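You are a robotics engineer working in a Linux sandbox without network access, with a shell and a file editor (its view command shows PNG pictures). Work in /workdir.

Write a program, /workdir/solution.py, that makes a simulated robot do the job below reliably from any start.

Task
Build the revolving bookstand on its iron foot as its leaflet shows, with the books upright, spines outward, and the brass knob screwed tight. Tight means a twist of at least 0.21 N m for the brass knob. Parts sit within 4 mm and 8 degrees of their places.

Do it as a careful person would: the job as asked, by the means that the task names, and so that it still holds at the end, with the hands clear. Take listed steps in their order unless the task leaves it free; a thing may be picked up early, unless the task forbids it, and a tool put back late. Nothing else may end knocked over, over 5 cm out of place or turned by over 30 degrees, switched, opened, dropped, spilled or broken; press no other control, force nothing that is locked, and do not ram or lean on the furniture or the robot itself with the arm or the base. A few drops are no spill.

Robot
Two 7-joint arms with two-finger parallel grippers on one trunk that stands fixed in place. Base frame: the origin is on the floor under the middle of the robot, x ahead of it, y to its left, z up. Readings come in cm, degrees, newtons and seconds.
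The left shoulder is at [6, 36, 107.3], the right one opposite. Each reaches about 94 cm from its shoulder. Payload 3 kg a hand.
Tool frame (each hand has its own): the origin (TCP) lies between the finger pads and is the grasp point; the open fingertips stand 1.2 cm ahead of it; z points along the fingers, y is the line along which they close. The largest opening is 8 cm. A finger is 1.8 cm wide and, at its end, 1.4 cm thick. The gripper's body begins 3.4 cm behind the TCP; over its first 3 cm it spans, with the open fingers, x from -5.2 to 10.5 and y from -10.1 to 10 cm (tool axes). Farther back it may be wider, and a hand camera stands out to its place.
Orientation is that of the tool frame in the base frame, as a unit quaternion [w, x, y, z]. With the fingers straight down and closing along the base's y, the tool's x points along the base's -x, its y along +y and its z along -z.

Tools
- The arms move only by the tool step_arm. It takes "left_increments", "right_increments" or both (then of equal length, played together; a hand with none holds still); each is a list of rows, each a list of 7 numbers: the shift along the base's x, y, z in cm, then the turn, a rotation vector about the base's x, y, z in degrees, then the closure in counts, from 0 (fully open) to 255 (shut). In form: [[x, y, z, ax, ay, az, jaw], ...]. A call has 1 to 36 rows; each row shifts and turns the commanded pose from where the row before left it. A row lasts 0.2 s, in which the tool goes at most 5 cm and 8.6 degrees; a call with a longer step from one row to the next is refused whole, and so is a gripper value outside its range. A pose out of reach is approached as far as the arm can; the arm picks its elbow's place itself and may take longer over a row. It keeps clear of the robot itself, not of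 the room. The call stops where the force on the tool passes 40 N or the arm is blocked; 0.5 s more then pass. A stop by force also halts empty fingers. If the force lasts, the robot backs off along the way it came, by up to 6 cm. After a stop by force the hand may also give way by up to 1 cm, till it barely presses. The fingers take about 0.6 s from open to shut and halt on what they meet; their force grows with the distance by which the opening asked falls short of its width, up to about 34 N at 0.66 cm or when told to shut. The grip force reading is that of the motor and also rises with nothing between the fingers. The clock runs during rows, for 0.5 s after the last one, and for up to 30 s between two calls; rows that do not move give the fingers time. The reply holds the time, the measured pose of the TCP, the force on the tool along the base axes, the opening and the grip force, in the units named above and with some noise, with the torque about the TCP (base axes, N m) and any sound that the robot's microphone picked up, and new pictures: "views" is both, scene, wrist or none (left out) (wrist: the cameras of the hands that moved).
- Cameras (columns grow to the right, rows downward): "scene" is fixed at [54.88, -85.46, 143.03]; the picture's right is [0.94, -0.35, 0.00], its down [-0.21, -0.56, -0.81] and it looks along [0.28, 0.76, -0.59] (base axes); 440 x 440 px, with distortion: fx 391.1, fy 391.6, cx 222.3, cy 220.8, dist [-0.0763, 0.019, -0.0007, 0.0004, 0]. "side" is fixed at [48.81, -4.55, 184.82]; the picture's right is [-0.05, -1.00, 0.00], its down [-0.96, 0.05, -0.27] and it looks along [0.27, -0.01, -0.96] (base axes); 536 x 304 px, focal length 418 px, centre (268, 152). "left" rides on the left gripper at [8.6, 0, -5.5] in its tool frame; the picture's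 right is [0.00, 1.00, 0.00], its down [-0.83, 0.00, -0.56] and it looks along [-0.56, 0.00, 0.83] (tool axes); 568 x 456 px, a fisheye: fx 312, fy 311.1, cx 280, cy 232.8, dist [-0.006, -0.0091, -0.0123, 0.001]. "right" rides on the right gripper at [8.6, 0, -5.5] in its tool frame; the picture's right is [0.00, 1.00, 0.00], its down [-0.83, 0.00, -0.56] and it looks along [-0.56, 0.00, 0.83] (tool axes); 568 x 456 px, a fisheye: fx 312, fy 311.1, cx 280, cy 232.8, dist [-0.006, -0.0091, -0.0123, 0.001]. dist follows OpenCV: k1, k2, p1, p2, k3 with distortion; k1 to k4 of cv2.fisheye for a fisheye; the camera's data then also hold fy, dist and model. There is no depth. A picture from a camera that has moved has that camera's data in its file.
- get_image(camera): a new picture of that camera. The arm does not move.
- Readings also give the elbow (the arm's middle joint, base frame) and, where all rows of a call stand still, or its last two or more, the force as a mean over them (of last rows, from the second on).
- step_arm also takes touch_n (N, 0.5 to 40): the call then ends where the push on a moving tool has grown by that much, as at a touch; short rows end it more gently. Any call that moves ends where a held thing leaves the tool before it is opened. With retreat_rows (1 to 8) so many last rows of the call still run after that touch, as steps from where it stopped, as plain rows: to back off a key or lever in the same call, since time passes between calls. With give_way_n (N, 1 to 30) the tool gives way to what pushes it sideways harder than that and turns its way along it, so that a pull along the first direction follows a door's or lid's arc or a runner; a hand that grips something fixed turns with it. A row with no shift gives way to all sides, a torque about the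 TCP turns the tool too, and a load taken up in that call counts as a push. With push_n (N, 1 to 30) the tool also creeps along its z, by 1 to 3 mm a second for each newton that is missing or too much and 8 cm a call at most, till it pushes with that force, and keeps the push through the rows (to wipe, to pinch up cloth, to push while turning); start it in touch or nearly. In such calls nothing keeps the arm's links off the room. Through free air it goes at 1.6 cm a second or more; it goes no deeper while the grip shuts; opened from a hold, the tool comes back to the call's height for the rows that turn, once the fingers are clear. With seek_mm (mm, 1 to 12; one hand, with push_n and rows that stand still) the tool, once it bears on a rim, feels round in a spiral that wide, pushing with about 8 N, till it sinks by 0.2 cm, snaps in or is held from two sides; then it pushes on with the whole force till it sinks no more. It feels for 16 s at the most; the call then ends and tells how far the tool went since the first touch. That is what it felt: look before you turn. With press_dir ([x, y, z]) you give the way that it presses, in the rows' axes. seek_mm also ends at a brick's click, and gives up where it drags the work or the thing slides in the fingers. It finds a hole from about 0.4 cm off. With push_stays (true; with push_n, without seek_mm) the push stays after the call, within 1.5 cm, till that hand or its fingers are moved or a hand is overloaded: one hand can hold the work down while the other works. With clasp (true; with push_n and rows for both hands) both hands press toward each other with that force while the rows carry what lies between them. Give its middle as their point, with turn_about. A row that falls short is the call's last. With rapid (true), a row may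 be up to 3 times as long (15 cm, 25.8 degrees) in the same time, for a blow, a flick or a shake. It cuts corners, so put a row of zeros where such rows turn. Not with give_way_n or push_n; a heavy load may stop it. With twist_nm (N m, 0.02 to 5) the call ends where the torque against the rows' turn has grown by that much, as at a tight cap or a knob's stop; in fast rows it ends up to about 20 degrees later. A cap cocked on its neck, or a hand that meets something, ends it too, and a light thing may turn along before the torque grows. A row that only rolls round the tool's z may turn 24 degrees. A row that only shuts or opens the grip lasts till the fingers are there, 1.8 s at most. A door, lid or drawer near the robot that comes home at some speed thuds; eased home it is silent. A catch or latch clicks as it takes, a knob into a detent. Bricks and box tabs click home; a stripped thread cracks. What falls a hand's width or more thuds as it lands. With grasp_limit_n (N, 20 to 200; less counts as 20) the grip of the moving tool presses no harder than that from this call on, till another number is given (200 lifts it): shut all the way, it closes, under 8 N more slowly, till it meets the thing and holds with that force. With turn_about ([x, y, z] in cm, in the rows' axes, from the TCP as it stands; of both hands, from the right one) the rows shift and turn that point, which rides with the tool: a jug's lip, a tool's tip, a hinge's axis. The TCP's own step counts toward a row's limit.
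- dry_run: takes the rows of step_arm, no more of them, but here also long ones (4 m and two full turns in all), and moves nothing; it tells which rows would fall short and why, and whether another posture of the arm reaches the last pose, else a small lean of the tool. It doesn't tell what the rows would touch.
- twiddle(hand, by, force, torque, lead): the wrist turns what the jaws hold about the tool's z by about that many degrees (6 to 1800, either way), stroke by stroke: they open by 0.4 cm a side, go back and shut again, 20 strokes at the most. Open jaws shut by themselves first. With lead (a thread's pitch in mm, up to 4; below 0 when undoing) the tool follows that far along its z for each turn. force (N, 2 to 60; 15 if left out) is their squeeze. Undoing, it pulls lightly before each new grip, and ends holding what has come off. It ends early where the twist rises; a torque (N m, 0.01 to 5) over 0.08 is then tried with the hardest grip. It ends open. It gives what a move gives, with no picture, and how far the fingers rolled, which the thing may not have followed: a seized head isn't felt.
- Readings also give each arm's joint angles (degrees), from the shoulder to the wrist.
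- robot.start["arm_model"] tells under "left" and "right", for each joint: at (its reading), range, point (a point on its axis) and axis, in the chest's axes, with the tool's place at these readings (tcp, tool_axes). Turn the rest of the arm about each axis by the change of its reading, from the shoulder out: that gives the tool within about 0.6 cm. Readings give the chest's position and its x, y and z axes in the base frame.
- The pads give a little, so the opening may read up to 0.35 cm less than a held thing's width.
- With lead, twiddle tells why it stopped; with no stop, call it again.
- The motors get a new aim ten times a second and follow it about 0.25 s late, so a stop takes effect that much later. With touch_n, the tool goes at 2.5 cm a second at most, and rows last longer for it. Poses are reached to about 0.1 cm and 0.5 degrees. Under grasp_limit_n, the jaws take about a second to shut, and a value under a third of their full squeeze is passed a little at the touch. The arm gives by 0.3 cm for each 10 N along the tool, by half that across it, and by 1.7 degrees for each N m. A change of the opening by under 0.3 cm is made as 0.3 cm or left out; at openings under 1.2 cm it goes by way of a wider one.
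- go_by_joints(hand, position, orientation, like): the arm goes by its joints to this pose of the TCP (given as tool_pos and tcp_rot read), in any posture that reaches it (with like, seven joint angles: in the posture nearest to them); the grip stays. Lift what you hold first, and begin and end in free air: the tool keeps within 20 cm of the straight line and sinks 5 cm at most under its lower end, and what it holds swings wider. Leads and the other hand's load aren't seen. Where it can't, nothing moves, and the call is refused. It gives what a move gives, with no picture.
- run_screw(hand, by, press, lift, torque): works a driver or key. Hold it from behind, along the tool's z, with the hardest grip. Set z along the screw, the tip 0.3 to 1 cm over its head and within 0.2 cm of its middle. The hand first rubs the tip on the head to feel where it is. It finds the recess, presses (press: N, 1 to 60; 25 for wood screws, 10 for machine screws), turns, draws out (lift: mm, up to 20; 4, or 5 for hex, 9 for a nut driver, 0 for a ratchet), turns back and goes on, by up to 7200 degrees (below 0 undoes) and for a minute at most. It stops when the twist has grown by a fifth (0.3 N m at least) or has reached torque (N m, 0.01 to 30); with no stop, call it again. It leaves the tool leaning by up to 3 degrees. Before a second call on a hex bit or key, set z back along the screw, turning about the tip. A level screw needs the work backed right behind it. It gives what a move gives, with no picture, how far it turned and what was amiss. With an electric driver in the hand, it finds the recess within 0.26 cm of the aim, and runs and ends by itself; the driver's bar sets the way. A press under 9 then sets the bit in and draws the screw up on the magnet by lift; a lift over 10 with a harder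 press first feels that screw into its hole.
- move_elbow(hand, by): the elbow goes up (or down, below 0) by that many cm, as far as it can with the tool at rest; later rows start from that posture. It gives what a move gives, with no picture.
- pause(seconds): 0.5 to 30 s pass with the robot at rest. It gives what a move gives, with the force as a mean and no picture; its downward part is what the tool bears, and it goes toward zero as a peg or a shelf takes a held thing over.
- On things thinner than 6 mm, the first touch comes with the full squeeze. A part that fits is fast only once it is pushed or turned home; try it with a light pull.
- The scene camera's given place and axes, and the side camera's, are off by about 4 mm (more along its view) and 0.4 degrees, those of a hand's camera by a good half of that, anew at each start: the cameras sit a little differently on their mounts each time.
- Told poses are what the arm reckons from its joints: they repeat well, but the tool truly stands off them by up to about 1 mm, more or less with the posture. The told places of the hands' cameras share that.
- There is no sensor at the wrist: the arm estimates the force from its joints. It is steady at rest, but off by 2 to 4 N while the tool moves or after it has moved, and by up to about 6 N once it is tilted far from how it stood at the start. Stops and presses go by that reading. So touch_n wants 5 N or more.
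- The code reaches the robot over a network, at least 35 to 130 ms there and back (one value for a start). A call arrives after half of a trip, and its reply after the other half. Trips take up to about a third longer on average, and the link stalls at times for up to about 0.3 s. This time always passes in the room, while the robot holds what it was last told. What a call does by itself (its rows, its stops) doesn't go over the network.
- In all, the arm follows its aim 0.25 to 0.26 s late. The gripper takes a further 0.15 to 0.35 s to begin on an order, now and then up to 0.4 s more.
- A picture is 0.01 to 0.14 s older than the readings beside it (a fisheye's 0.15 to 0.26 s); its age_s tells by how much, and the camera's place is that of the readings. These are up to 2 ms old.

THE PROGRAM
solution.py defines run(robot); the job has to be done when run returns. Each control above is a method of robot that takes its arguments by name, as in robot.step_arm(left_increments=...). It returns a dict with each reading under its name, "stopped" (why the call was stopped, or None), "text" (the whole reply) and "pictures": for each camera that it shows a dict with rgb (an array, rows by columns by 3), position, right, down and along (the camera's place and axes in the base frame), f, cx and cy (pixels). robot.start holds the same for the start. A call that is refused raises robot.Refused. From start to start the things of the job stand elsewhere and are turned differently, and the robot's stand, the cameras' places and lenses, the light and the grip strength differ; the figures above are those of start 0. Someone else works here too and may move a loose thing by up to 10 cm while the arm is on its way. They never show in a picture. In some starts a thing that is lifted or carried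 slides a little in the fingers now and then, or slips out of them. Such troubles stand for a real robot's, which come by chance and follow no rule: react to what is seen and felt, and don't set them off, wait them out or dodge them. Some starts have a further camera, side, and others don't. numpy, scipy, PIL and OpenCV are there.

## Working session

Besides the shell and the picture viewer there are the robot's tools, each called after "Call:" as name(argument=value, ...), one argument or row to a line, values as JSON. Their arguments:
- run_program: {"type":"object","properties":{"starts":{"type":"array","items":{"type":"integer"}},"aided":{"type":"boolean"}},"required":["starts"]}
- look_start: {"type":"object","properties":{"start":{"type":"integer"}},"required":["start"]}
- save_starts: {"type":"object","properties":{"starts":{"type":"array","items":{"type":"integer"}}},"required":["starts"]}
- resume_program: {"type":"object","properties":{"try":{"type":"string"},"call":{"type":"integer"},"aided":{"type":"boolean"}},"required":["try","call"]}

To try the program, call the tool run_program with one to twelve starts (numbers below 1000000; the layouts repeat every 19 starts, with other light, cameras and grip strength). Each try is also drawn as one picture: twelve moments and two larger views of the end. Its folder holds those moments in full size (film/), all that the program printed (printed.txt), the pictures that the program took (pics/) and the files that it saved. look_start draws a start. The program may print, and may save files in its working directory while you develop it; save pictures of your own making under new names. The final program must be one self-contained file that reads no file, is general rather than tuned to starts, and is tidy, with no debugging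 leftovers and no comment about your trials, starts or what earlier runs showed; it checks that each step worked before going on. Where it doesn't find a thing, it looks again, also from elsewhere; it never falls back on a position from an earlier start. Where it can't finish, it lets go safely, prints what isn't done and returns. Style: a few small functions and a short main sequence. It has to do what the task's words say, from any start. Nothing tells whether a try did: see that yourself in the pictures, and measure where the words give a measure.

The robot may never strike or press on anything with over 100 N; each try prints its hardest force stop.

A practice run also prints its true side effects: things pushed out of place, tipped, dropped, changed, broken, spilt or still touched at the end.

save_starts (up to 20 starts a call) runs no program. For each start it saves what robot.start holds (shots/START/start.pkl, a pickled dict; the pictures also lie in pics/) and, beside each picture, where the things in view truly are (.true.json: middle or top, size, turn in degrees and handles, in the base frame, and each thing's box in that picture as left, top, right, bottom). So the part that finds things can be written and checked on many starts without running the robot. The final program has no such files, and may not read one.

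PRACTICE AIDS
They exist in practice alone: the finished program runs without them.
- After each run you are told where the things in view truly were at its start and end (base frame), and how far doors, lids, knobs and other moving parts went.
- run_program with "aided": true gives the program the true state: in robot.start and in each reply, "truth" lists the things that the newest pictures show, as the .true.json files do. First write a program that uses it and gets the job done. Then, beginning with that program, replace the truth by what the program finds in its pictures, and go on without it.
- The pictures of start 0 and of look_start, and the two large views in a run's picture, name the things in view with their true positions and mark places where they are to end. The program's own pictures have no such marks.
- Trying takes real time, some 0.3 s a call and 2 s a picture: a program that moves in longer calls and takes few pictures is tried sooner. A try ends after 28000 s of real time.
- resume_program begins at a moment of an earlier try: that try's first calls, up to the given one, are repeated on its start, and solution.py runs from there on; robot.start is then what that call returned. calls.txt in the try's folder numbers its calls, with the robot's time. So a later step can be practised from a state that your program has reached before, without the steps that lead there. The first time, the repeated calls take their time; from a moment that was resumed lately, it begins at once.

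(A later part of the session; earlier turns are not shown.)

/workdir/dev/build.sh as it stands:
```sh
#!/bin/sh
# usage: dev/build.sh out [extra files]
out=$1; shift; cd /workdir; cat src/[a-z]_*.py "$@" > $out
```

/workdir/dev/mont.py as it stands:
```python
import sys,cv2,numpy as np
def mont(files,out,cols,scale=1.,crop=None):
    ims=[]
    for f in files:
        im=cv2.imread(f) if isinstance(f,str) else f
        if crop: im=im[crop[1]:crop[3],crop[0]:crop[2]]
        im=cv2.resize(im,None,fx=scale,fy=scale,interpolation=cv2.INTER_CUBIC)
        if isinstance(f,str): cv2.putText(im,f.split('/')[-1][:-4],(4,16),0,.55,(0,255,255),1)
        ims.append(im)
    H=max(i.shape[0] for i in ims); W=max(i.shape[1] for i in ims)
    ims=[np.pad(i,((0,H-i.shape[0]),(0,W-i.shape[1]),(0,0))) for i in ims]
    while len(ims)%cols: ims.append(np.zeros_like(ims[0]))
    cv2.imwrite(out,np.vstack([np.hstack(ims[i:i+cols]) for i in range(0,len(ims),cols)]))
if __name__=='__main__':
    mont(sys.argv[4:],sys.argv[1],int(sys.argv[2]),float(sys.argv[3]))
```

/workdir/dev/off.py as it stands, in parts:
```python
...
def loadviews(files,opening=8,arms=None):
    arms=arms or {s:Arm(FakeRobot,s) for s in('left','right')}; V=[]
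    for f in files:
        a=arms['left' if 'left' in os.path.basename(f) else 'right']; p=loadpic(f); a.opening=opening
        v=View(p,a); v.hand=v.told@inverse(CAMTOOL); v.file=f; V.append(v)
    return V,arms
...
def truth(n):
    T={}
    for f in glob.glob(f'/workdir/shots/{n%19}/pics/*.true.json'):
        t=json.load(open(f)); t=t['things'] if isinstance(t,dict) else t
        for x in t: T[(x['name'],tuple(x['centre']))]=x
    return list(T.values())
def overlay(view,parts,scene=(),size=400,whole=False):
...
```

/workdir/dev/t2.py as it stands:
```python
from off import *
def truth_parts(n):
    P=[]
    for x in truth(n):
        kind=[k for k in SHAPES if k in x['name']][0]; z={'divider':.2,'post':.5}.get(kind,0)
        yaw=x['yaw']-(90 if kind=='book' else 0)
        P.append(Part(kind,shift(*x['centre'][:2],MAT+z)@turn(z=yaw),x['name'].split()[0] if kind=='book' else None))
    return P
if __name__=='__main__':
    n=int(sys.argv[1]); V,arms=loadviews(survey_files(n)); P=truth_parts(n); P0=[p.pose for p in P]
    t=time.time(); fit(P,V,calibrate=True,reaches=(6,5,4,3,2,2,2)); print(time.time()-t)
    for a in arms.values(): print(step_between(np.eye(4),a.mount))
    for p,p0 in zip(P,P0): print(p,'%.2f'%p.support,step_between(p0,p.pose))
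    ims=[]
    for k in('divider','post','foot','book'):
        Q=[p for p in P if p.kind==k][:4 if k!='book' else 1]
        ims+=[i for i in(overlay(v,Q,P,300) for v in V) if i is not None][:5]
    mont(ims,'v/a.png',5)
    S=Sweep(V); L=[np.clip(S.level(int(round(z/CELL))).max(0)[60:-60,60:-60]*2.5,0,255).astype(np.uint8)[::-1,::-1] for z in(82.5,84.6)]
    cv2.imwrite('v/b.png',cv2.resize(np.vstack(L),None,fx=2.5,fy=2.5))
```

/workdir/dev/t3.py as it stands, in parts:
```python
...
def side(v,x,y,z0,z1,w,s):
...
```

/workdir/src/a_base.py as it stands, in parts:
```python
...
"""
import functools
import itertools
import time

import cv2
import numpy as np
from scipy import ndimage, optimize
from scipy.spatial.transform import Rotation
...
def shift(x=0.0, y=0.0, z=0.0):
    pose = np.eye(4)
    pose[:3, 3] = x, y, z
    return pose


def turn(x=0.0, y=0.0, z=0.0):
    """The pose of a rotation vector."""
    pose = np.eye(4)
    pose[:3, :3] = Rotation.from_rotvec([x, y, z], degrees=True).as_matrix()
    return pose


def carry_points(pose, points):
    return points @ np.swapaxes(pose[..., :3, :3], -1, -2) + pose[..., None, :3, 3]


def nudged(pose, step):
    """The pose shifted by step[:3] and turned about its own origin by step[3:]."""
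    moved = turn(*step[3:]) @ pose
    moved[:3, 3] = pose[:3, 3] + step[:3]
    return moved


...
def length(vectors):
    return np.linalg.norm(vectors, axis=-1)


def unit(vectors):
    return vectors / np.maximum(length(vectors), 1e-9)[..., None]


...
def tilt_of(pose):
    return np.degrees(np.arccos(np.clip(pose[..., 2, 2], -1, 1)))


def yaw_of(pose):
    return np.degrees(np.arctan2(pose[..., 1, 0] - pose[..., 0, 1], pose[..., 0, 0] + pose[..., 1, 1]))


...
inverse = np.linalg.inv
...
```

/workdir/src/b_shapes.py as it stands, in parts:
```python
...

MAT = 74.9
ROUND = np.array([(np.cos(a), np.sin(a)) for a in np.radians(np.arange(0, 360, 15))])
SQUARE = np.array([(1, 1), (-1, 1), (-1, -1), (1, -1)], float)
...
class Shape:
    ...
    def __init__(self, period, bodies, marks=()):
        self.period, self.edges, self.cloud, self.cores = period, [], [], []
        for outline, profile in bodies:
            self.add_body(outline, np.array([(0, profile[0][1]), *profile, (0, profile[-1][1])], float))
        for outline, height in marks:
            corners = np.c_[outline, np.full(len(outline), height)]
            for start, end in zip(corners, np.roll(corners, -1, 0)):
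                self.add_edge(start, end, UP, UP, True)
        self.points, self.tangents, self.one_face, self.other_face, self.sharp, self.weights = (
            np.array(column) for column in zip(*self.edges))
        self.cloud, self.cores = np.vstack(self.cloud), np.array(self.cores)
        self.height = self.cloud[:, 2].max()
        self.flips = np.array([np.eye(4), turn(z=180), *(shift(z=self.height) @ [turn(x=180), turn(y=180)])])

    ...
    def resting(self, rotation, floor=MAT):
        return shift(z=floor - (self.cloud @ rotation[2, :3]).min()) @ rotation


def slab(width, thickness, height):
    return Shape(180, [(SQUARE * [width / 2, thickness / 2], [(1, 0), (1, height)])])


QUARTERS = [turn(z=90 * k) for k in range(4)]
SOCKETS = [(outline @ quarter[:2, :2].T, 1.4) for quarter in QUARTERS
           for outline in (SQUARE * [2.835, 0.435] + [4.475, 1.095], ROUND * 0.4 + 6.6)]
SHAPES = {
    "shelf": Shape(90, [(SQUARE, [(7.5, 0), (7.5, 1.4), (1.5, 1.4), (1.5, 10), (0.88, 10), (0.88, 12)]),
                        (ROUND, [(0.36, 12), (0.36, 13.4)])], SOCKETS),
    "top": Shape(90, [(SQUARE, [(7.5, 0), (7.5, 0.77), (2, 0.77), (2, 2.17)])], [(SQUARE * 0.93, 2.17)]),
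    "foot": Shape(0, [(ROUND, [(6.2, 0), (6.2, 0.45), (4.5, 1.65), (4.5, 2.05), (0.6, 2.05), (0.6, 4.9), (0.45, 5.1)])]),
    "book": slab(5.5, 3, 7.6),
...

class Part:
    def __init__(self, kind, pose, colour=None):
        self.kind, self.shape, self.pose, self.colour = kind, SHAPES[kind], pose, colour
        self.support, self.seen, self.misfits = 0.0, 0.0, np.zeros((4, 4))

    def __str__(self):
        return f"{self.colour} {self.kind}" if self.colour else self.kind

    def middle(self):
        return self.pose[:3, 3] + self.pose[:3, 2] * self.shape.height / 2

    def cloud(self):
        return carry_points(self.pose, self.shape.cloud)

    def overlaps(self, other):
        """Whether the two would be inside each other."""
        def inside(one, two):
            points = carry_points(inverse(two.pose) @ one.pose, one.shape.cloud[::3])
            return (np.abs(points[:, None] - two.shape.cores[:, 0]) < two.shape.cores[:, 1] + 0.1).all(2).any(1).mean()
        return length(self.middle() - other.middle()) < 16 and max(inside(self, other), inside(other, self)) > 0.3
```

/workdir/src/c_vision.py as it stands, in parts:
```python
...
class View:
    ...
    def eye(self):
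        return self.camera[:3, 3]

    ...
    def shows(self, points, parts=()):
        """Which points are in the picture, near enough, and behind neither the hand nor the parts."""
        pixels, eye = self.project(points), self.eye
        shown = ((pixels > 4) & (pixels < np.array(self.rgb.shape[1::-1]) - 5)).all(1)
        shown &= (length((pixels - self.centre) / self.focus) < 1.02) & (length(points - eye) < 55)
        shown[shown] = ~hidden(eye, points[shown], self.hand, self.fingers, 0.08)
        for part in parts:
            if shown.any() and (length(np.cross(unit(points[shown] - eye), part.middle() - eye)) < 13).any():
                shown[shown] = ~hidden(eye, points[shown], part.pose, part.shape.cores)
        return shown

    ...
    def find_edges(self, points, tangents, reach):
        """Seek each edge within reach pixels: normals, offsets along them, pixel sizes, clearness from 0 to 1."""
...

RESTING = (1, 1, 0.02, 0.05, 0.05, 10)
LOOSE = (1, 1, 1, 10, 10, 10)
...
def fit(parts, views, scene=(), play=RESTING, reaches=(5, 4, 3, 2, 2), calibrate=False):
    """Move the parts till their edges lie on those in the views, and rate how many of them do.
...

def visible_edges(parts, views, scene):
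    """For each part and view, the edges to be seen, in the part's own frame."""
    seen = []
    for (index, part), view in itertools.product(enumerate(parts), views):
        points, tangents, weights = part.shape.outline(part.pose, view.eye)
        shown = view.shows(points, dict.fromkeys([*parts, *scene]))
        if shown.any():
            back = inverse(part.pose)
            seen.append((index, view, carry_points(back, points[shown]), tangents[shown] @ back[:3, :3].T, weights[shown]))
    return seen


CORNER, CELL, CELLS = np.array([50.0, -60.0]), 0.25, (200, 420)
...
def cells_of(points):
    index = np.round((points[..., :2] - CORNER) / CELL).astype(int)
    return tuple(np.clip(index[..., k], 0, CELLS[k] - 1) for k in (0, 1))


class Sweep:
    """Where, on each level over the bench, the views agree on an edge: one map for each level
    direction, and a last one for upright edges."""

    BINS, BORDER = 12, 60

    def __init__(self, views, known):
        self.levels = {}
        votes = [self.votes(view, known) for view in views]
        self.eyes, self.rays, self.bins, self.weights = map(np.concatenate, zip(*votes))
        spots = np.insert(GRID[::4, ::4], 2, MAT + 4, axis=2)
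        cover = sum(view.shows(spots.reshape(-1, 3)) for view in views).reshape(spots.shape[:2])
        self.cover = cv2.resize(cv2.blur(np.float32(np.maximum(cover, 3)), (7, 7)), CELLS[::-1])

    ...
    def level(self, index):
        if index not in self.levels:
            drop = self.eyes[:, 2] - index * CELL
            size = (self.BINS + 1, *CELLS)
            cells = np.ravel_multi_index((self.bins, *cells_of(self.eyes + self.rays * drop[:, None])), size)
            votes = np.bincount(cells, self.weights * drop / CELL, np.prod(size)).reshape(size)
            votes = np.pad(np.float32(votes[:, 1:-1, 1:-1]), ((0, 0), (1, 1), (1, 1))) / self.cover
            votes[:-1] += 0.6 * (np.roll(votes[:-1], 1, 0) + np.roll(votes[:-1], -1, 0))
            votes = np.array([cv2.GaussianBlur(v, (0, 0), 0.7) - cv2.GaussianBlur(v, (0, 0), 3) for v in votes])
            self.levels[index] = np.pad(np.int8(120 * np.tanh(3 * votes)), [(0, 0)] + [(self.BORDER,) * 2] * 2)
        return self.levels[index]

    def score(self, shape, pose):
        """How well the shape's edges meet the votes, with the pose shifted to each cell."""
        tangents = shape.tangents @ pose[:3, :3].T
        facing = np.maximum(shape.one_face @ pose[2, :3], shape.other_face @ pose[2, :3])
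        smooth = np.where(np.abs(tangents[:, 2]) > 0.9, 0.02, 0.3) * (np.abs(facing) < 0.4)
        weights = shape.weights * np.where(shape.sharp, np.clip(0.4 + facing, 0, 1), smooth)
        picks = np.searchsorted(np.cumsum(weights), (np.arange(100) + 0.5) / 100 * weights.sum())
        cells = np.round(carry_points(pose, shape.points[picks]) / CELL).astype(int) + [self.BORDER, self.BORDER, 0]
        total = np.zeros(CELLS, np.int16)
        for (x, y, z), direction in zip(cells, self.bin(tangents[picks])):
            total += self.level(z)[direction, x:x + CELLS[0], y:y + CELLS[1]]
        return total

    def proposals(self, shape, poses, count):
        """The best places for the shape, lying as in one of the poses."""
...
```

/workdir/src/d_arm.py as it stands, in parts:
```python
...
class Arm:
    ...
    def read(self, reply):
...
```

View /workdir/v/a.png

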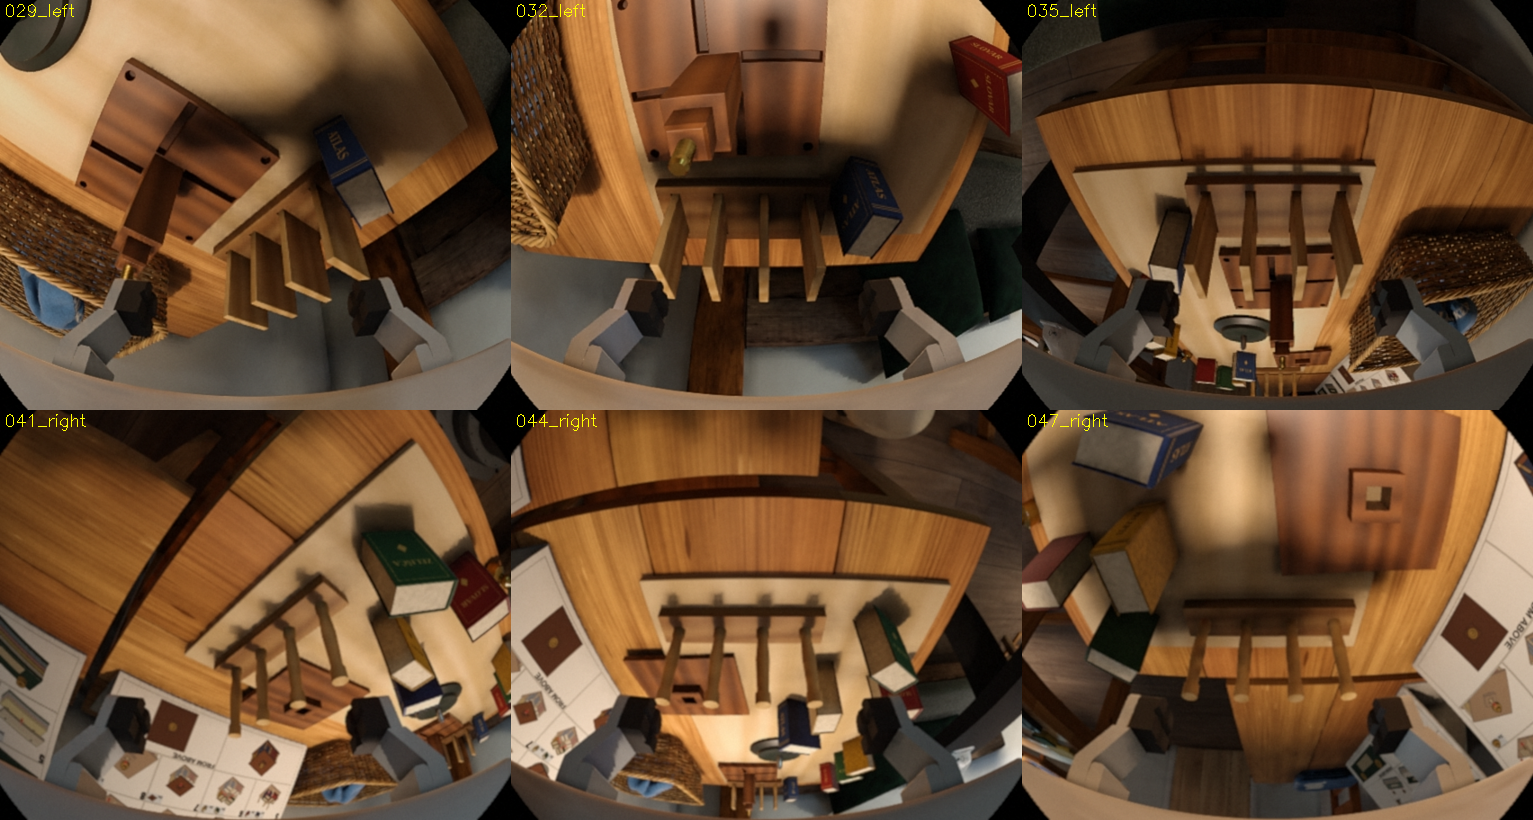

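```bash
cd /workdir && cat > dev/t8.py <<'EOF'
from off import *
from t2 import truth_parts
def files(s): return [f for f in sorted(glob.glob(f'/workdir/runs/0[12][290]_start{s}/pics/*.png')) if '/000_' not in f]
for n in map(int,sys.argv[1:]):
    V,arms=loadviews(files(n)); P=truth_parts(n); fit(P,V,calibrate=True,reaches=(6,5,4,3,2,2))
    S=Sweep(V,P); L=S.level(round(MAT/CELL))[:,60:-60,60:-60].astype(float)
    def peaks(p,o): 
        i=np.nonzero((p==ndimage.maximum_filter(p,5))&(p>15))[0]; return [(float(o+k*CELL),int(p[k])) for k in i]
    out=[n,'x',peaks(L[6][:,80:340].mean(1),50),'y',peaks(L[0][35:150].mean(0),-60)]
    for kind,dims in(('divider',(17,7.4,1.3)),('post',(17,3.6,1.4))):
        c=np.mean([p.pose[:3,3] for p in P if p.kind==kind],0); dims=list(dims)
        def sup(d):
            SHAPES['r']=slab(*d); q=Part('r',shift(c[0],c[1],MAT)); fit([q],V,P,reaches=(3,2,2)); return q.support,q
        for it in range(2):
          for k in range(3):
            opts=[dims[k]+e for e in(-.4,-.2,-.1,0,.1,.2,.4)]; dims[k]=max(opts,key=lambda v:sup(dims[:k]+[v]+dims[k+1:])[0])
        s,q=sup(dims); out+=[kind,np.round(dims,2),'%.2f'%s,(q.pose[:2,3]-c[:2]).round(2),'%.1f'%yaw_of(q.pose),c[:2].round(1)]
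    print(*out,flush=True)
EOF
cd dev && export OMP_NUM_THREADS=1 && (python3 t8.py 57 59 62 64 >/tmp/o1 & python3 t8.py 68 70 73 74 > /tmp/o2; wait); cat /tmp/o1 /tmp/o2
```

```text
57 x [(53.75, 29), (57.0, 42), (89.75, 55), (94.5, 20)] y [(-55.75, 20), (-54.0, 33), (-47.25, 64), (-39.75, 30), (25.75, 42), (34.5, 33), (41.75, 37)] divider [16.9  7.6  1.2] 0.72 [ 0.14 -0.01] -0.0 [79.8 29.5] post [16.9  4.   1.3] 0.64 [0.04 0.07] 0.0 [ 79.9 -42. ]
59 x [(54.0, 33), (58.0, 53), (90.75, 39), (94.5, 17)] y [(-59.25, 41), (-53.25, 61), (-47.0, 15), (-46.25, 21), (-30.75, 52), (19.75, 41), (28.5, 59), (36.75, 43), (42.5, 16)] divider [16.9  7.6  1.2] 0.73 [ 0.02 -0.  ] -0.5 [81.1 23.6] post [16.9  4.   1.2] 0.67 [ 0.05 -0.01] -0.5 [ 80.4 -48. ]
62 x [(53.75, 33), (57.5, 51), (90.25, 78), (95.0, 22)] y [(-55.75, 23), (-54.5, 38), (-48.5, 81), (-41.25, 42), (24.5, 38), (33.25, 50), (41.75, 28)] divider [16.8  7.6  1.3] 0.78 [ 0.02 -0.02] -0.3 [80.5 28.3] post [16.9  4.   1.3] 0.73 [0.01 0.02] -0.3 [ 80.1 -43.2]
64 x [(53.75, 32), (57.0, 54), (89.75, 30), (94.5, 19)] y [(-55.75, 18), (-54.5, 21), (-53.75, 37), (-47.25, 65), (-40.0, 23), (-24.5, 17), (25.5, 39), (34.25, 43), (41.5, 30)] divider [16.9  7.6  1.3] 0.81 [ 0.02 -0.02] 0.0 [79.9 29.5] post [16.9  3.9  1.3] 0.60 [0.01 0.02] 0.0 [ 80. -42.]
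68 x [(53.75, 28), (57.25, 45), (90.0, 22), (94.75, 19), (99.0, 31)] y [(-51.25, 19), (-49.75, 18), (-48.5, 23), (-43.0, 44), (-40.0, 17), (-35.5, 30), (30.0, 41), (38.75, 49)] divider [16.9  7.6  1.3] 0.81 [0.04 0.01] -0.7 [80.5 33.8] post [16.9  4.1  1. ] 0.55 [0.04 0.08] -0.4 [ 79.7 -37.6]
70 x [(53.75, 35), (58.5, 64), (91.5, 74), (94.75, 20), (97.0, 32)] y [(-55.75, 30), (-54.5, 34), (-47.5, 81), (-40.0, 32), (25.5, 31), (34.5, 33), (41.5, 50)] divider [16.9  7.6  1.2] 0.62 [0.04 0.02] -0.2 [81.6 29.4] post [16.9  4.   1.3] 0.68 [0. 0.] -0.0 [ 81.5 -42.1]
73 x [(53.75, 28), (57.25, 62), (89.75, 54), (94.5, 24)] y [(-51.25, 17), (-49.0, 35), (-42.25, 71), (-35.0, 24), (30.5, 31), (39.25, 42)] divider [16.9  7.6  1.3] 0.76 [ 0.02 -0.  ] -0.1 [80.  34.4] post [16.9  4.   1.3] 0.58 [0.01 0.01] 0.1 [ 80. -37.]
74 x [(54.0, 29), (58.25, 33), (90.75, 36), (94.5, 20)] y [(-56.0, 15), (-55.25, 17), (-54.5, 23), (-53.5, 15), (-47.25, 39), (25.75, 40), (34.25, 40), (41.5, 31)] divider [16.8  7.6  1.3] 0.77 [ 0.   -0.02] 0.5 [80.5 29.5] post [16.9  4.   1.2] 0.56 [0.01 0.05] 0.2 [ 81.3 -41.7]
```

```bash
cd /workdir
python3 - <<'EOF'
p='/workdir/src/b_shapes.py'; s=open(p).read()
s=s.replace("MAT = 74.9\n","TABLE, MAT = 74.05, 74.9\n")
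s=s.replace('''SHAPES = {
''','''SHAPES = {
    "mat": slab(32.8, 81.7, MAT - TABLE),
    "divider rack": slab(16.9, 7.6, 1.25),
    "post rack": slab(16.9, 4, 1.3),
''')
s=s.replace('''        self.height = self.cloud[:, 2].max()
''','''        self.height, self.radius = self.cloud[:, 2].max(), length(self.cloud - self.cloud.mean(0)).max()
        self.sparse = self.cloud[np.unique(np.round(self.cloud / 0.7), axis=0, return_index=True)[1]]
''')
s=s[:s.index("class Part:")]+'''class Part:
    def __init__(self, kind, pose):
        self.kind, self.shape, self.pose, self.colour = kind, SHAPES[kind], pose, None
        self.support, self.seen, self.misfits = 0.0, 0.0, np.zeros((4, 4))

    def __str__(self):
        return f"{self.colour} {self.kind}" if self.colour else self.kind

    def middle(self):
        return self.pose[:3, 3] + self.pose[:3, 2] * self.shape.height / 2

    def cloud(self):
        return carry_points(self.pose, self.shape.cloud)

    def overlaps(self, other):
        """Whether the two would be inside each other."""
        small, large = sorted((self, other), key=lambda part: len(part.shape.sparse))
        points = carry_points(inverse(large.pose) @ small.pose, small.shape.sparse)
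        cores = large.shape.cores
        return (np.abs(points[:, None] - cores[:, 0]) < cores[:, 1] + 0.1).all(2).any(1).mean() > 0.3

    def is_at(self, pose, distance, angle):
        """Whether the part has this pose, or one that looks the same."""
        if length(self.middle() - pose[:3, 3] - pose[:3, 2] * self.shape.height / 2) > distance:
            return False
        turns = inverse(pose) @ self.pose @ symmetries(self.kind)
        return ((tilt_of(turns) < angle) & (np.abs(yaw_of(turns)) < (angle if self.shape.period else 180))).any()


@functools.cache
def symmetries(kind):
    """The changes of a part's pose that make no difference."""
    shape = SHAPES[kind]
    if kind in ("book", "divider"):
        return shape.flips[:1 if kind == "book" else 4]
    return spins(shape.period or 15)
'''
open(p,'w').write(s)

p='/workdir/src/a_base.py'; s=open(p).read()
s=s.replace('''def carry_points''','''def spins(step, stop=360):
    return np.array([turn(z=angle) for angle in np.arange(0, stop, step)])


def carry_points''')
s=s.replace("import functools\nimport itertools\nimport time\n","import collections\nimport functools\nimport itertools\n")
open(p,'w').write(s)

p='/workdir/src/c_vision.py'; s=open(p).read()
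s=s.replace('''(length(np.cross(unit(points[shown] - eye), part.middle() - eye)) < 13).any():''','''length(np.cross(unit(points[shown] - eye), part.middle() - eye)).min() < part.shape.radius + 2:''')
a=s.index("RESTING = "); b=s.index("def visible_edges")
s=s[:a]+'''# How far a part may have shifted and turned, along and about x, y and z.
RESTING = (1, 1, 0.02, 0.05, 0.05, 10)
LOOSE = (1, 1, 1, 10, 10, 10)
MOUNT_PLAY = (0.1, 0.1, 0.2, 0.15, 0.15, 0.15)


def stiffness_of(play, pose, frame):
    """What holds a pose where it is, if it has that play along the frame's axes and about its origin."""
    change = np.eye(6)
    if frame is not None:
        change[:3, 3:] = np.radians(np.cross(np.eye(3), frame[:3, 3] - pose[:3, 3]).T)
        change = linalg.block_diag(frame[:3, :3].T, frame[:3, :3].T) @ change
    return change.T / np.square(play) @ change


def fit(parts, views, scene=(), play=RESTING, frame=None, reaches=(5, 4, 3, 2, 2), calibrate=False):
    """Move the parts till their edges lie on those in the views, and rate how many of them do.

    With calibrate the cameras' mounts are fitted too."""
    arms = list({view.arm.side: view.arm for view in views}.values()) if calibrate else []
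    starts = [part.pose for part in parts] + [np.eye(4)] * len(arms)
    stiffness = linalg.block_diag(*[stiffness_of(play, part.pose, frame) for part in parts],
                                  *[stiffness_of(MOUNT_PLAY, arm.mount, None) for arm in arms])
    for step, reach in enumerate(reaches):
        if step in (0, len(reaches) - 2):
            seen = visible_edges(parts, views, scene)
        now = [part.pose for part in parts] + [arm.mount for arm in arms]
        matrix, pull = stiffness.copy(), stiffness @ np.concatenate(list(map(step_between, now, starts)))
        found, total = np.zeros((2, len(parts)))
        for index, view, points, tangents, weights in seen:
            pose = parts[index].pose
            points = carry_points(pose, points)
            normals, offsets, size, clear = view.find_edges(points, tangents @ pose[:3, :3].T, reach)
            slopes, slots = np.c_[normals, np.radians(np.cross(points - pose[:3, 3], normals))], 6 * index + np.arange(6)
            if calibrate:
                told = view.told[:3, :3]
                slopes = np.c_[slopes, -normals @ told, -np.radians(np.cross(points - view.eye, normals)) @ told]
                slots = np.r_[slots, 6 * (len(parts) + arms.index(view.arm)) + np.arange(6)]
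            trust = weights * clear / (0.5 * size) ** 2 / (1 + (offsets / (0.3 * reach * size)) ** 2)
            matrix[np.ix_(slots, slots)] += slopes.T * trust @ slopes
            pull[slots] += slopes.T * trust @ offsets
            found[index] += weights * clear @ np.exp(-(offsets / (size + 0.04)) ** 2)
            total[index] += weights.sum()
        steps = np.linalg.solve(matrix, pull).reshape(-1, 6)
        for index, part in enumerate(parts):
            part.pose = nudged(part.pose, steps[index])
            part.support, part.seen = found[index] / (total[index] + 2), total[index]
        for arm, change in zip(arms, steps[len(parts):]):
            arm.mount = nudged(arm.mount, change)


def refit(part, guesses, views, scene, *play):
    """Fit the part from each of the guessed poses; a later guess wins only if it is clearly better."""
    trials = [Part(part.kind, pose) for pose in guesses]
    for trial in trials:
        fit([trial], views, [other for other in scene if other is not part], *play)
    best = max(trials, key=lambda trial: trial.support + 0.03 * (trial is trials[0]))
    part.pose, part.support, part.seen = best.pose, best.support, best.seen


'''+s[b:]
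s=s.replace("    BINS, BORDER = 12, 60\n","    BINS = 12\n")
s=s.replace('''np.pad(np.int8(120 * np.tanh(3 * votes)), [(0, 0)] + [(self.BORDER,) * 2] * 2)''','''np.int8(120 * np.tanh(3 * votes))''')
s=s.replace('''.astype(int) + [self.BORDER, self.BORDER, 0]''','''.astype(int)''')
s=s.replace('''            total += self.level(z)[direction, x:x + CELLS[0], y:y + CELLS[1]]
''','''            total[max(-x, 0):CELLS[0] - x, max(-y, 0):CELLS[1] - y] += (
                self.level(z)[direction, max(x, 0):CELLS[0] + x, max(y, 0):CELLS[1] + y])
''')
open(p,'w').write(s)
p='/workdir/src/a_base.py'; s=open(p).read()
s=s.replace("from scipy import ndimage, optimize","from scipy import linalg, ndimage, optimize")
open(p,'w').write(s)
p='/workdir/src/b_shapes.py'; s=open(p).read()
s=s.replace("QUARTERS = [turn(z=90 * k) for k in range(4)]","QUARTERS = spins(90)")
open(p,'w').write(s)
EOF
cat > src/f_find.py <<'EOF'


# ---------------------------------------------------------------- finding the parts

COUNTS = {"mat": 1, "shelf": 1, "top": 1, "foot": 1, "divider rack": 1, "post rack": 1,
          "book": 8, "divider": 4, "post": 4, "knob": 1}
FIXTURES = ("mat", "divider rack", "post rack")
FLOORS = {"mat": [TABLE], "divider": [MAT + 0.2], "post": [MAT + 0.5], "knob": [MAT, TABLE]}
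SIDES = {"book": [turn(x=90), turn(y=90)], "divider": [turn(x=90), turn(y=90)], "post": [turn(x=90)],
         "knob": [turn(x=16), turn(x=90), turn(x=103)], "shelf": [turn(x=115)], "top": [turn(x=180)]}
SURE, LIKELY = 0.48, 0.3


def standing(kind):
    """Poses of a part that stands on the bench."""
    shape = SHAPES[kind]
    yaws = spins(1, 9) @ turn(z=-4) if kind == "mat" else spins(30 / shape.radius, shape.period or 1)
    return [shape.resting(yaw, floor) for yaw in yaws for floor in FLOORS.get(kind, [MAT])]


def lying(kind):
    """Poses of a part that lies flat, on the bench or on top of another."""
    shape = SHAPES[kind]
    return [shape.resting(yaw @ side, MAT + height) for side in SIDES.get(kind, []) + [np.eye(4)]
            for yaw in spins(30 / shape.radius, 180 if shape.period == 180 else 360 if side[2, 2] < 1 else shape.period or 1)
            for height in (-0.85, 0, 1, 3.4, 7.6, 12.8)]


def leaning(kind):
    """Poses of a part at any slant."""
    shape, step = SHAPES[kind], min(55 / SHAPES[kind].radius, 20)
    if shape.period == 180:
        tilts = [turn(x=tilt) @ side for tilt in np.arange(step, 180, step) for side in (np.eye(4), turn(z=90), turn(y=90))]
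        tilts += [turn(x=tilt) @ turn(z=roll) for tilt in np.arange(step, 91, step) for roll in (22, 45, 68, 112, 135, 158)]
    else:
        tilts = [turn(x=tilt) @ roll for tilt in np.arange(step, 110 if kind in ("post", "knob") else 45, step)
                 for roll in spins(15, shape.period or 1)]
    return [shape.resting(yaw @ tilt, MAT + height) for tilt in tilts for yaw in spins(step) for height in (0, 3.4)]


class Search:
    """Makes out all the parts in a set of views."""

    def __init__(self, views, ghosts):
        self.views, self.ghosts, self.found, self.doubtful = views, ghosts, [], []

    def missing(self, kind):
        return COUNTS[kind] - sum(part.kind == kind for part in self.found)

    def settle(self, part, scene):
        """Fit a part as resting flat, unless it clearly doesn't."""
        loose = Part(part.kind, part.pose)
        others = [other for other in scene if other is not part]
        fit([part], self.views, others)
        if part.kind not in FIXTURES and part.support > 0.15:
            loose.pose = part.pose
            fit([loose], self.views, others, LOOSE)
            if loose.support > part.support + 0.04:
                part.pose, part.support = loose.pose, loose.support

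    def consider(self, candidates, scene, least):
        """Accept the best candidates, as far as they are wanted and have room."""
        for part in candidates:
            self.settle(part, scene)
        self.doubtful = sorted(self.doubtful + candidates, key=lambda part: -part.support)
        for part in self.doubtful:
            if (part.support > least and self.missing(part.kind) and part not in self.found
                    and not any(part.overlaps(other) for other in self.found)
                    and not any(ghost.kind == part.kind and part.is_at(ghost.pose, 1, 15) for ghost in self.ghosts)):
                self.found.append(part)

    def seek(self, stances, kinds, least=SURE):
        sweep, known = None, None
        for kind in filter(self.missing, kinds):
            if known != len(self.found):
                sweep, known = Sweep(self.views, self.found), len(self.found)
            poses = sweep.proposals(SHAPES[kind], stances(kind), 2 * self.missing(kind) + 8)
            self.consider([Part(kind, pose) for pose in poses], self.found, least)

    def calibrate(self):
        flat = [part for part in self.found if abs(part.pose[2, 3] - MAT) < 0.05 and part.kind != "mat"]
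        if len(flat) > 1:
            fit(flat, self.views, self.found, reaches=(6, 5, 4, 3, 2, 2), calibrate=True)
EOF
cat > dev/t9.py <<'EOF'
from off import *
def files(s): return [f for f in sorted(glob.glob(f'/workdir/runs/0[12][290]_start{s}/pics/*.png')) if '/000_' not in f]
for n in map(int,sys.argv[1:]):
  V,arms=loadviews(files(n)); T=truth(n); t0=time.time(); S=Search(V,[])
  S.seek(standing,('shelf','top','foot'),.25); S.calibrate(); S.seek(standing,['book'],.35); S.calibrate()
  S.seek(standing,COUNTS,.3)
  line=[]
  for kind in COUNTS:
    got=[q for q in S.found if q.kind==kind]; rest=[q.support for q in S.doubtful if q.kind==kind and not any(q.overlaps(o) for o in S.found)]
    bad=sum(min([np.hypot(*(q.middle()-x['centre'])[:2]) for q in got]+[9])>.3 for x in T if kind in x['name'])
    line.append('%s%s %.2f|%.2f'%(kind[:3],' MISSING' if S.missing(kind) else ' BAD' if bad else '',min([q.support for q in got]+[1]),max(rest+[0])))
  print(n,'%.0fs'%(time.time()-t0),*line,[(q.kind[:3],round(tilt_of(q.pose)),q.pose[2,3].round(2).item()) for q in S.found if tilt_of(q.pose)>.3 or q.kind=='knob'],flush=True)
EOF
cd dev && export OMP_NUM_THREADS=1 && (python3 t9.py 57 59 62 64 >/tmp/o1 2>&1 & python3 t9.py 68 70 73 74 > /tmp/o2 2>&1; wait); cat /tmp/o1 /tmp/o2
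```

```text
57 17s mat MISSING 1.00|0.00 she 0.37|0.18 top 0.46|0.26 foo 0.36|0.15 div 0.61|0.00 pos 0.62|0.24 boo BAD 0.32|0.24 div 0.67|0.33 pos 0.47|0.28 kno 0.34|0.32 [('boo', 1, 74.4), ('kno', 7, 74.48)]
59 18s mat MISSING 1.00|0.00 she 0.75|0.00 top 0.53|0.00 foo 0.54|0.16 div 0.65|0.39 pos 0.69|0.41 boo 0.50|0.30 div 0.64|0.30 pos 0.48|0.26 kno 0.59|0.26 [('boo', 2, 74.98), ('kno', 0, 74.89)]
62 18s mat MISSING 1.00|0.00 she 0.60|0.00 top 0.76|0.00 foo 0.60|0.18 div 0.63|0.23 pos 0.68|0.44 boo 0.55|0.29 div 0.61|0.30 pos 0.50|0.27 kno 0.59|0.30 [('kno', 0, 74.03)]
64 18s mat 0.37|0.00 she 0.51|0.00 top 0.49|0.25 foo 0.74|0.16 div 0.46|0.20 pos 0.36|0.19 boo 0.63|0.33 div 0.54|0.31 pos 0.54|0.33 kno 0.59|0.27 [('mat', 0, 73.88), ('kno', 0, 74.88)]
68 19s mat 0.40|0.00 she 0.74|0.00 top 0.66|0.16 foo 0.50|0.17 div 0.65|0.00 pos 0.53|0.49 boo 0.50|0.30 div 0.73|0.37 pos 0.48|0.35 kno 0.62|0.23 [('mat', 1, 73.74), ('pos', 1, 75.09), ('pos', 0, 75.12), ('pos', 1, 75.1), ('kno', 0, 74.9)]
70 17s mat MISSING 1.00|0.00 she 0.52|0.00 top 0.78|0.00 foo 0.70|0.15 div 0.48|0.00 pos 0.45|0.41 boo 0.55|0.30 div 0.54|0.26 pos 0.42|0.35 kno 0.54|0.27 [('kno', 0, 74.02)]
73 19s mat MISSING 1.00|0.00 she 0.65|0.00 top 0.62|0.00 foo 0.73|0.17 div 0.62|0.35 pos 0.64|0.30 boo 0.50|0.28 div 0.65|0.33 pos 0.48|0.31 kno 0.52|0.29 [('boo', 1, 74.66), ('kno', 0, 74.02)]
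74 19s mat MISSING 1.00|0.00 she 0.55|0.00 top 0.71|0.00 foo 0.67|0.15 div 0.57|0.24 pos 0.64|0.40 boo 0.58|0.28 div 0.64|0.31 pos 0.52|0.33 kno 0.59|0.27 [('div', 1, 74.83), ('div', 1, 74.82), ('div', 1, 74.82), ('kno', 0, 74.9)]
```

```bash
cd /workdir && cat > dev/t10.py <<'EOF'
from off import *
from t2 import truth_parts
def files(s): return [f for f in sorted(glob.glob(f'/workdir/runs/0[12][290]_start{s}/pics/*.png')) if '/000_' not in f]
for n in map(int,sys.argv[1:]):
    V,arms=loadviews(files(n)); P=truth_parts(n); fit(P,V,calibrate=True,reaches=(6,5,4,3,2,2))
    S=Sweep(V,P); q=Part('mat',S.proposals(SHAPES['mat'],standing('mat'),3)[0]); print(q.pose[:3,3],yaw_of(q.pose)); fit([q],V,P); print(q.support)
    dims=[32.8,81.7,.85]; 
    def sup(d):
        SHAPES['r']=slab(*d); r=Part('r',q.pose.copy()); r.pose[2,3]=MAT-d[2]; fit([r],V,P,reaches=(4,3,2,2)); return r.support,r
    for k in range(3):
        opts=[dims[k]+e for e in((-.8,-.6,-.4,-.2,0,.2,.4,.6,.8) if k<2 else(-.2,-.1,0,.1,.2,.3))]; sc=[sup(dims[:k]+[v]+dims[k+1:])[0] for v in opts]; dims[k]=opts[np.argmax(sc)]; print(np.round(sc,2))
    print(n,dims)
mont([overlay(v,[q],P,420,True) for v in V],'/workdir/v/a.png',4)
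EOF
cd dev && python3 t10.py 57 62 59
```

```text
Traceback (most recent call last):
  File "/workdir/dev/t10.py", line 5, in <module>
    V,arms=loadviews(files(n)); P=truth_parts(n); fit(P,V,calibrate=True,reaches=(6,5,4,3,2,2))
                                  ~~~~~~~~~~~^^^
  File "/workdir/dev/t2.py", line 7, in truth_parts
    P.append(Part(kind,shift(*x['centre'][:2],MAT+z)@turn(z=yaw),x['name'].split()[0] if kind=='book' else None))
             ~~~~^^^^^^^^^^^^^^^^^^^^^^^^^^^^^^^^^^^^^^^^^^^^^^^^^^^^^^^^^^^^^^^^^^^^^^^^^^^^^^^^^^^^^^^^^^^^^^^
TypeError: Part.__init__() takes 3 positional arguments but 4 were given
```

View /workdir/v/a.png

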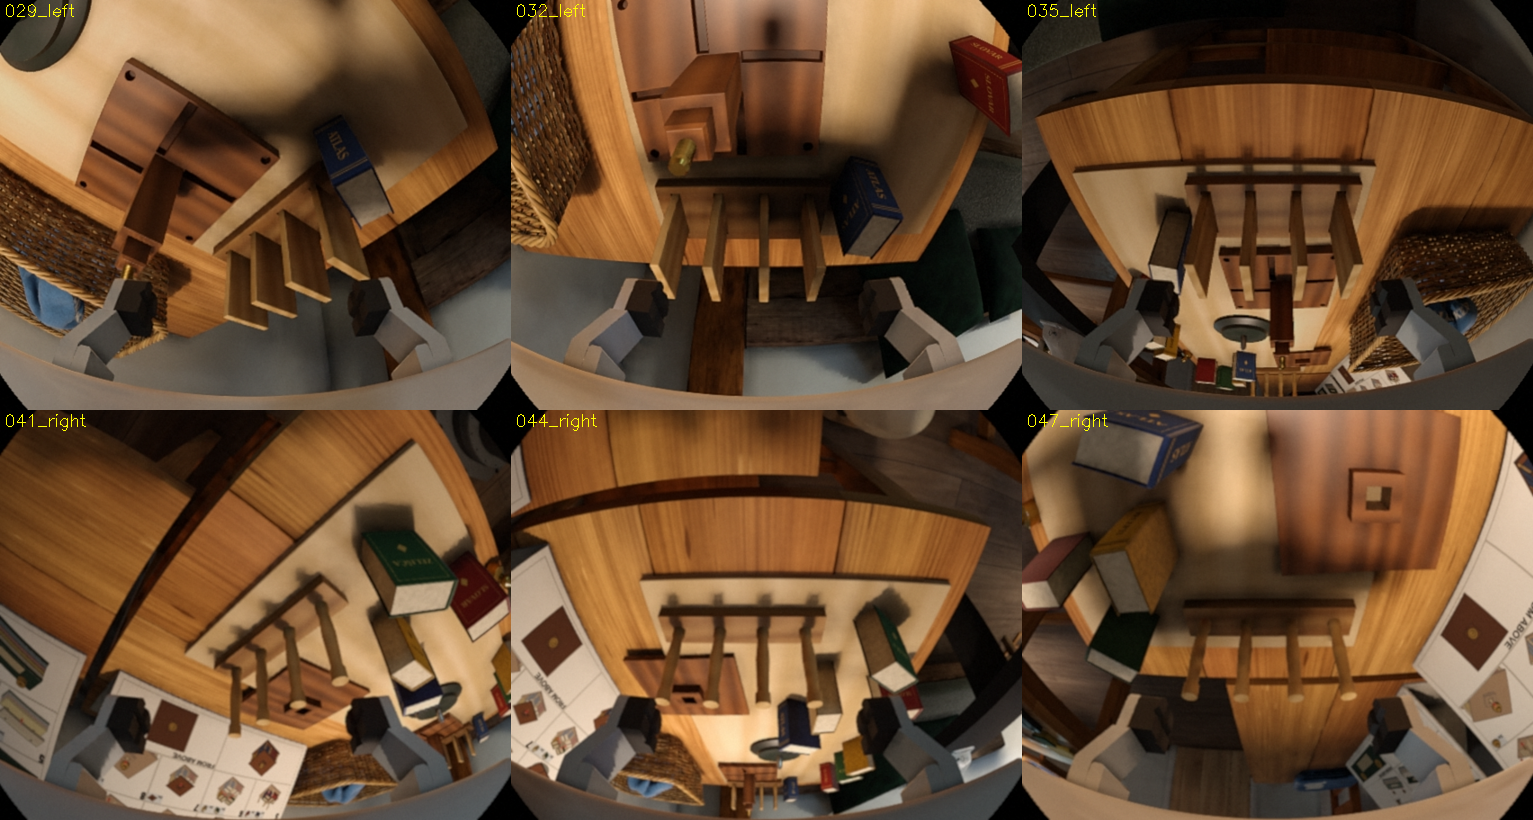

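```bash
cd /workdir/dev && python3 - <<'EOF'
s=open('t2.py').read()
s=s.replace("kind=[k for k in SHAPES if k in x['name']][0]","kind=[k for k in ('shelf','foot','book','divider','post') if k in x['name']][0]")
s=s.replace(",x['name'].split()[0] if kind=='book' else None))","));P[-1].colour=x['name'].split()[0] if kind=='book' else None")
open('t2.py','w').write(s)
EOF
python3 t10.py 57 62 59
```

```text
[73.5  -6.5  74.05] 0.0
0.6560423135345742
[0.3  0.36 0.46 0.58 0.66 0.59 0.45 0.32 0.29]
[0.6  0.62 0.62 0.62 0.66 0.67 0.64 0.6  0.56]
[0.67 0.67 0.67 0.67 0.67 0.67]
57 [32.8, 81.9, 0.85]
[73.75 -7.75 74.05] 0.0
0.8014244285690757
[0.34 0.4  0.55 0.71 0.8  0.7  0.53 0.46 0.35]
[0.73 0.76 0.75 0.76 0.8  0.81 0.76 0.71 0.68]
[0.81 0.81 0.81 0.81 0.81 0.81]
62 [32.8, 81.9, 0.6499999999999999]
[ 74.25 -12.25  74.05] -0.9999999999999997
0.7935999871545083
[0.43 0.49 0.57 0.69 0.79 0.73 0.58 0.46 0.37]
[0.68 0.73 0.74 0.76 0.79 0.8  0.76 0.73 0.71]
[0.81 0.81 0.8  0.8  0.8  0.8 ]
59 [32.8, 81.9, 0.6499999999999999]
```

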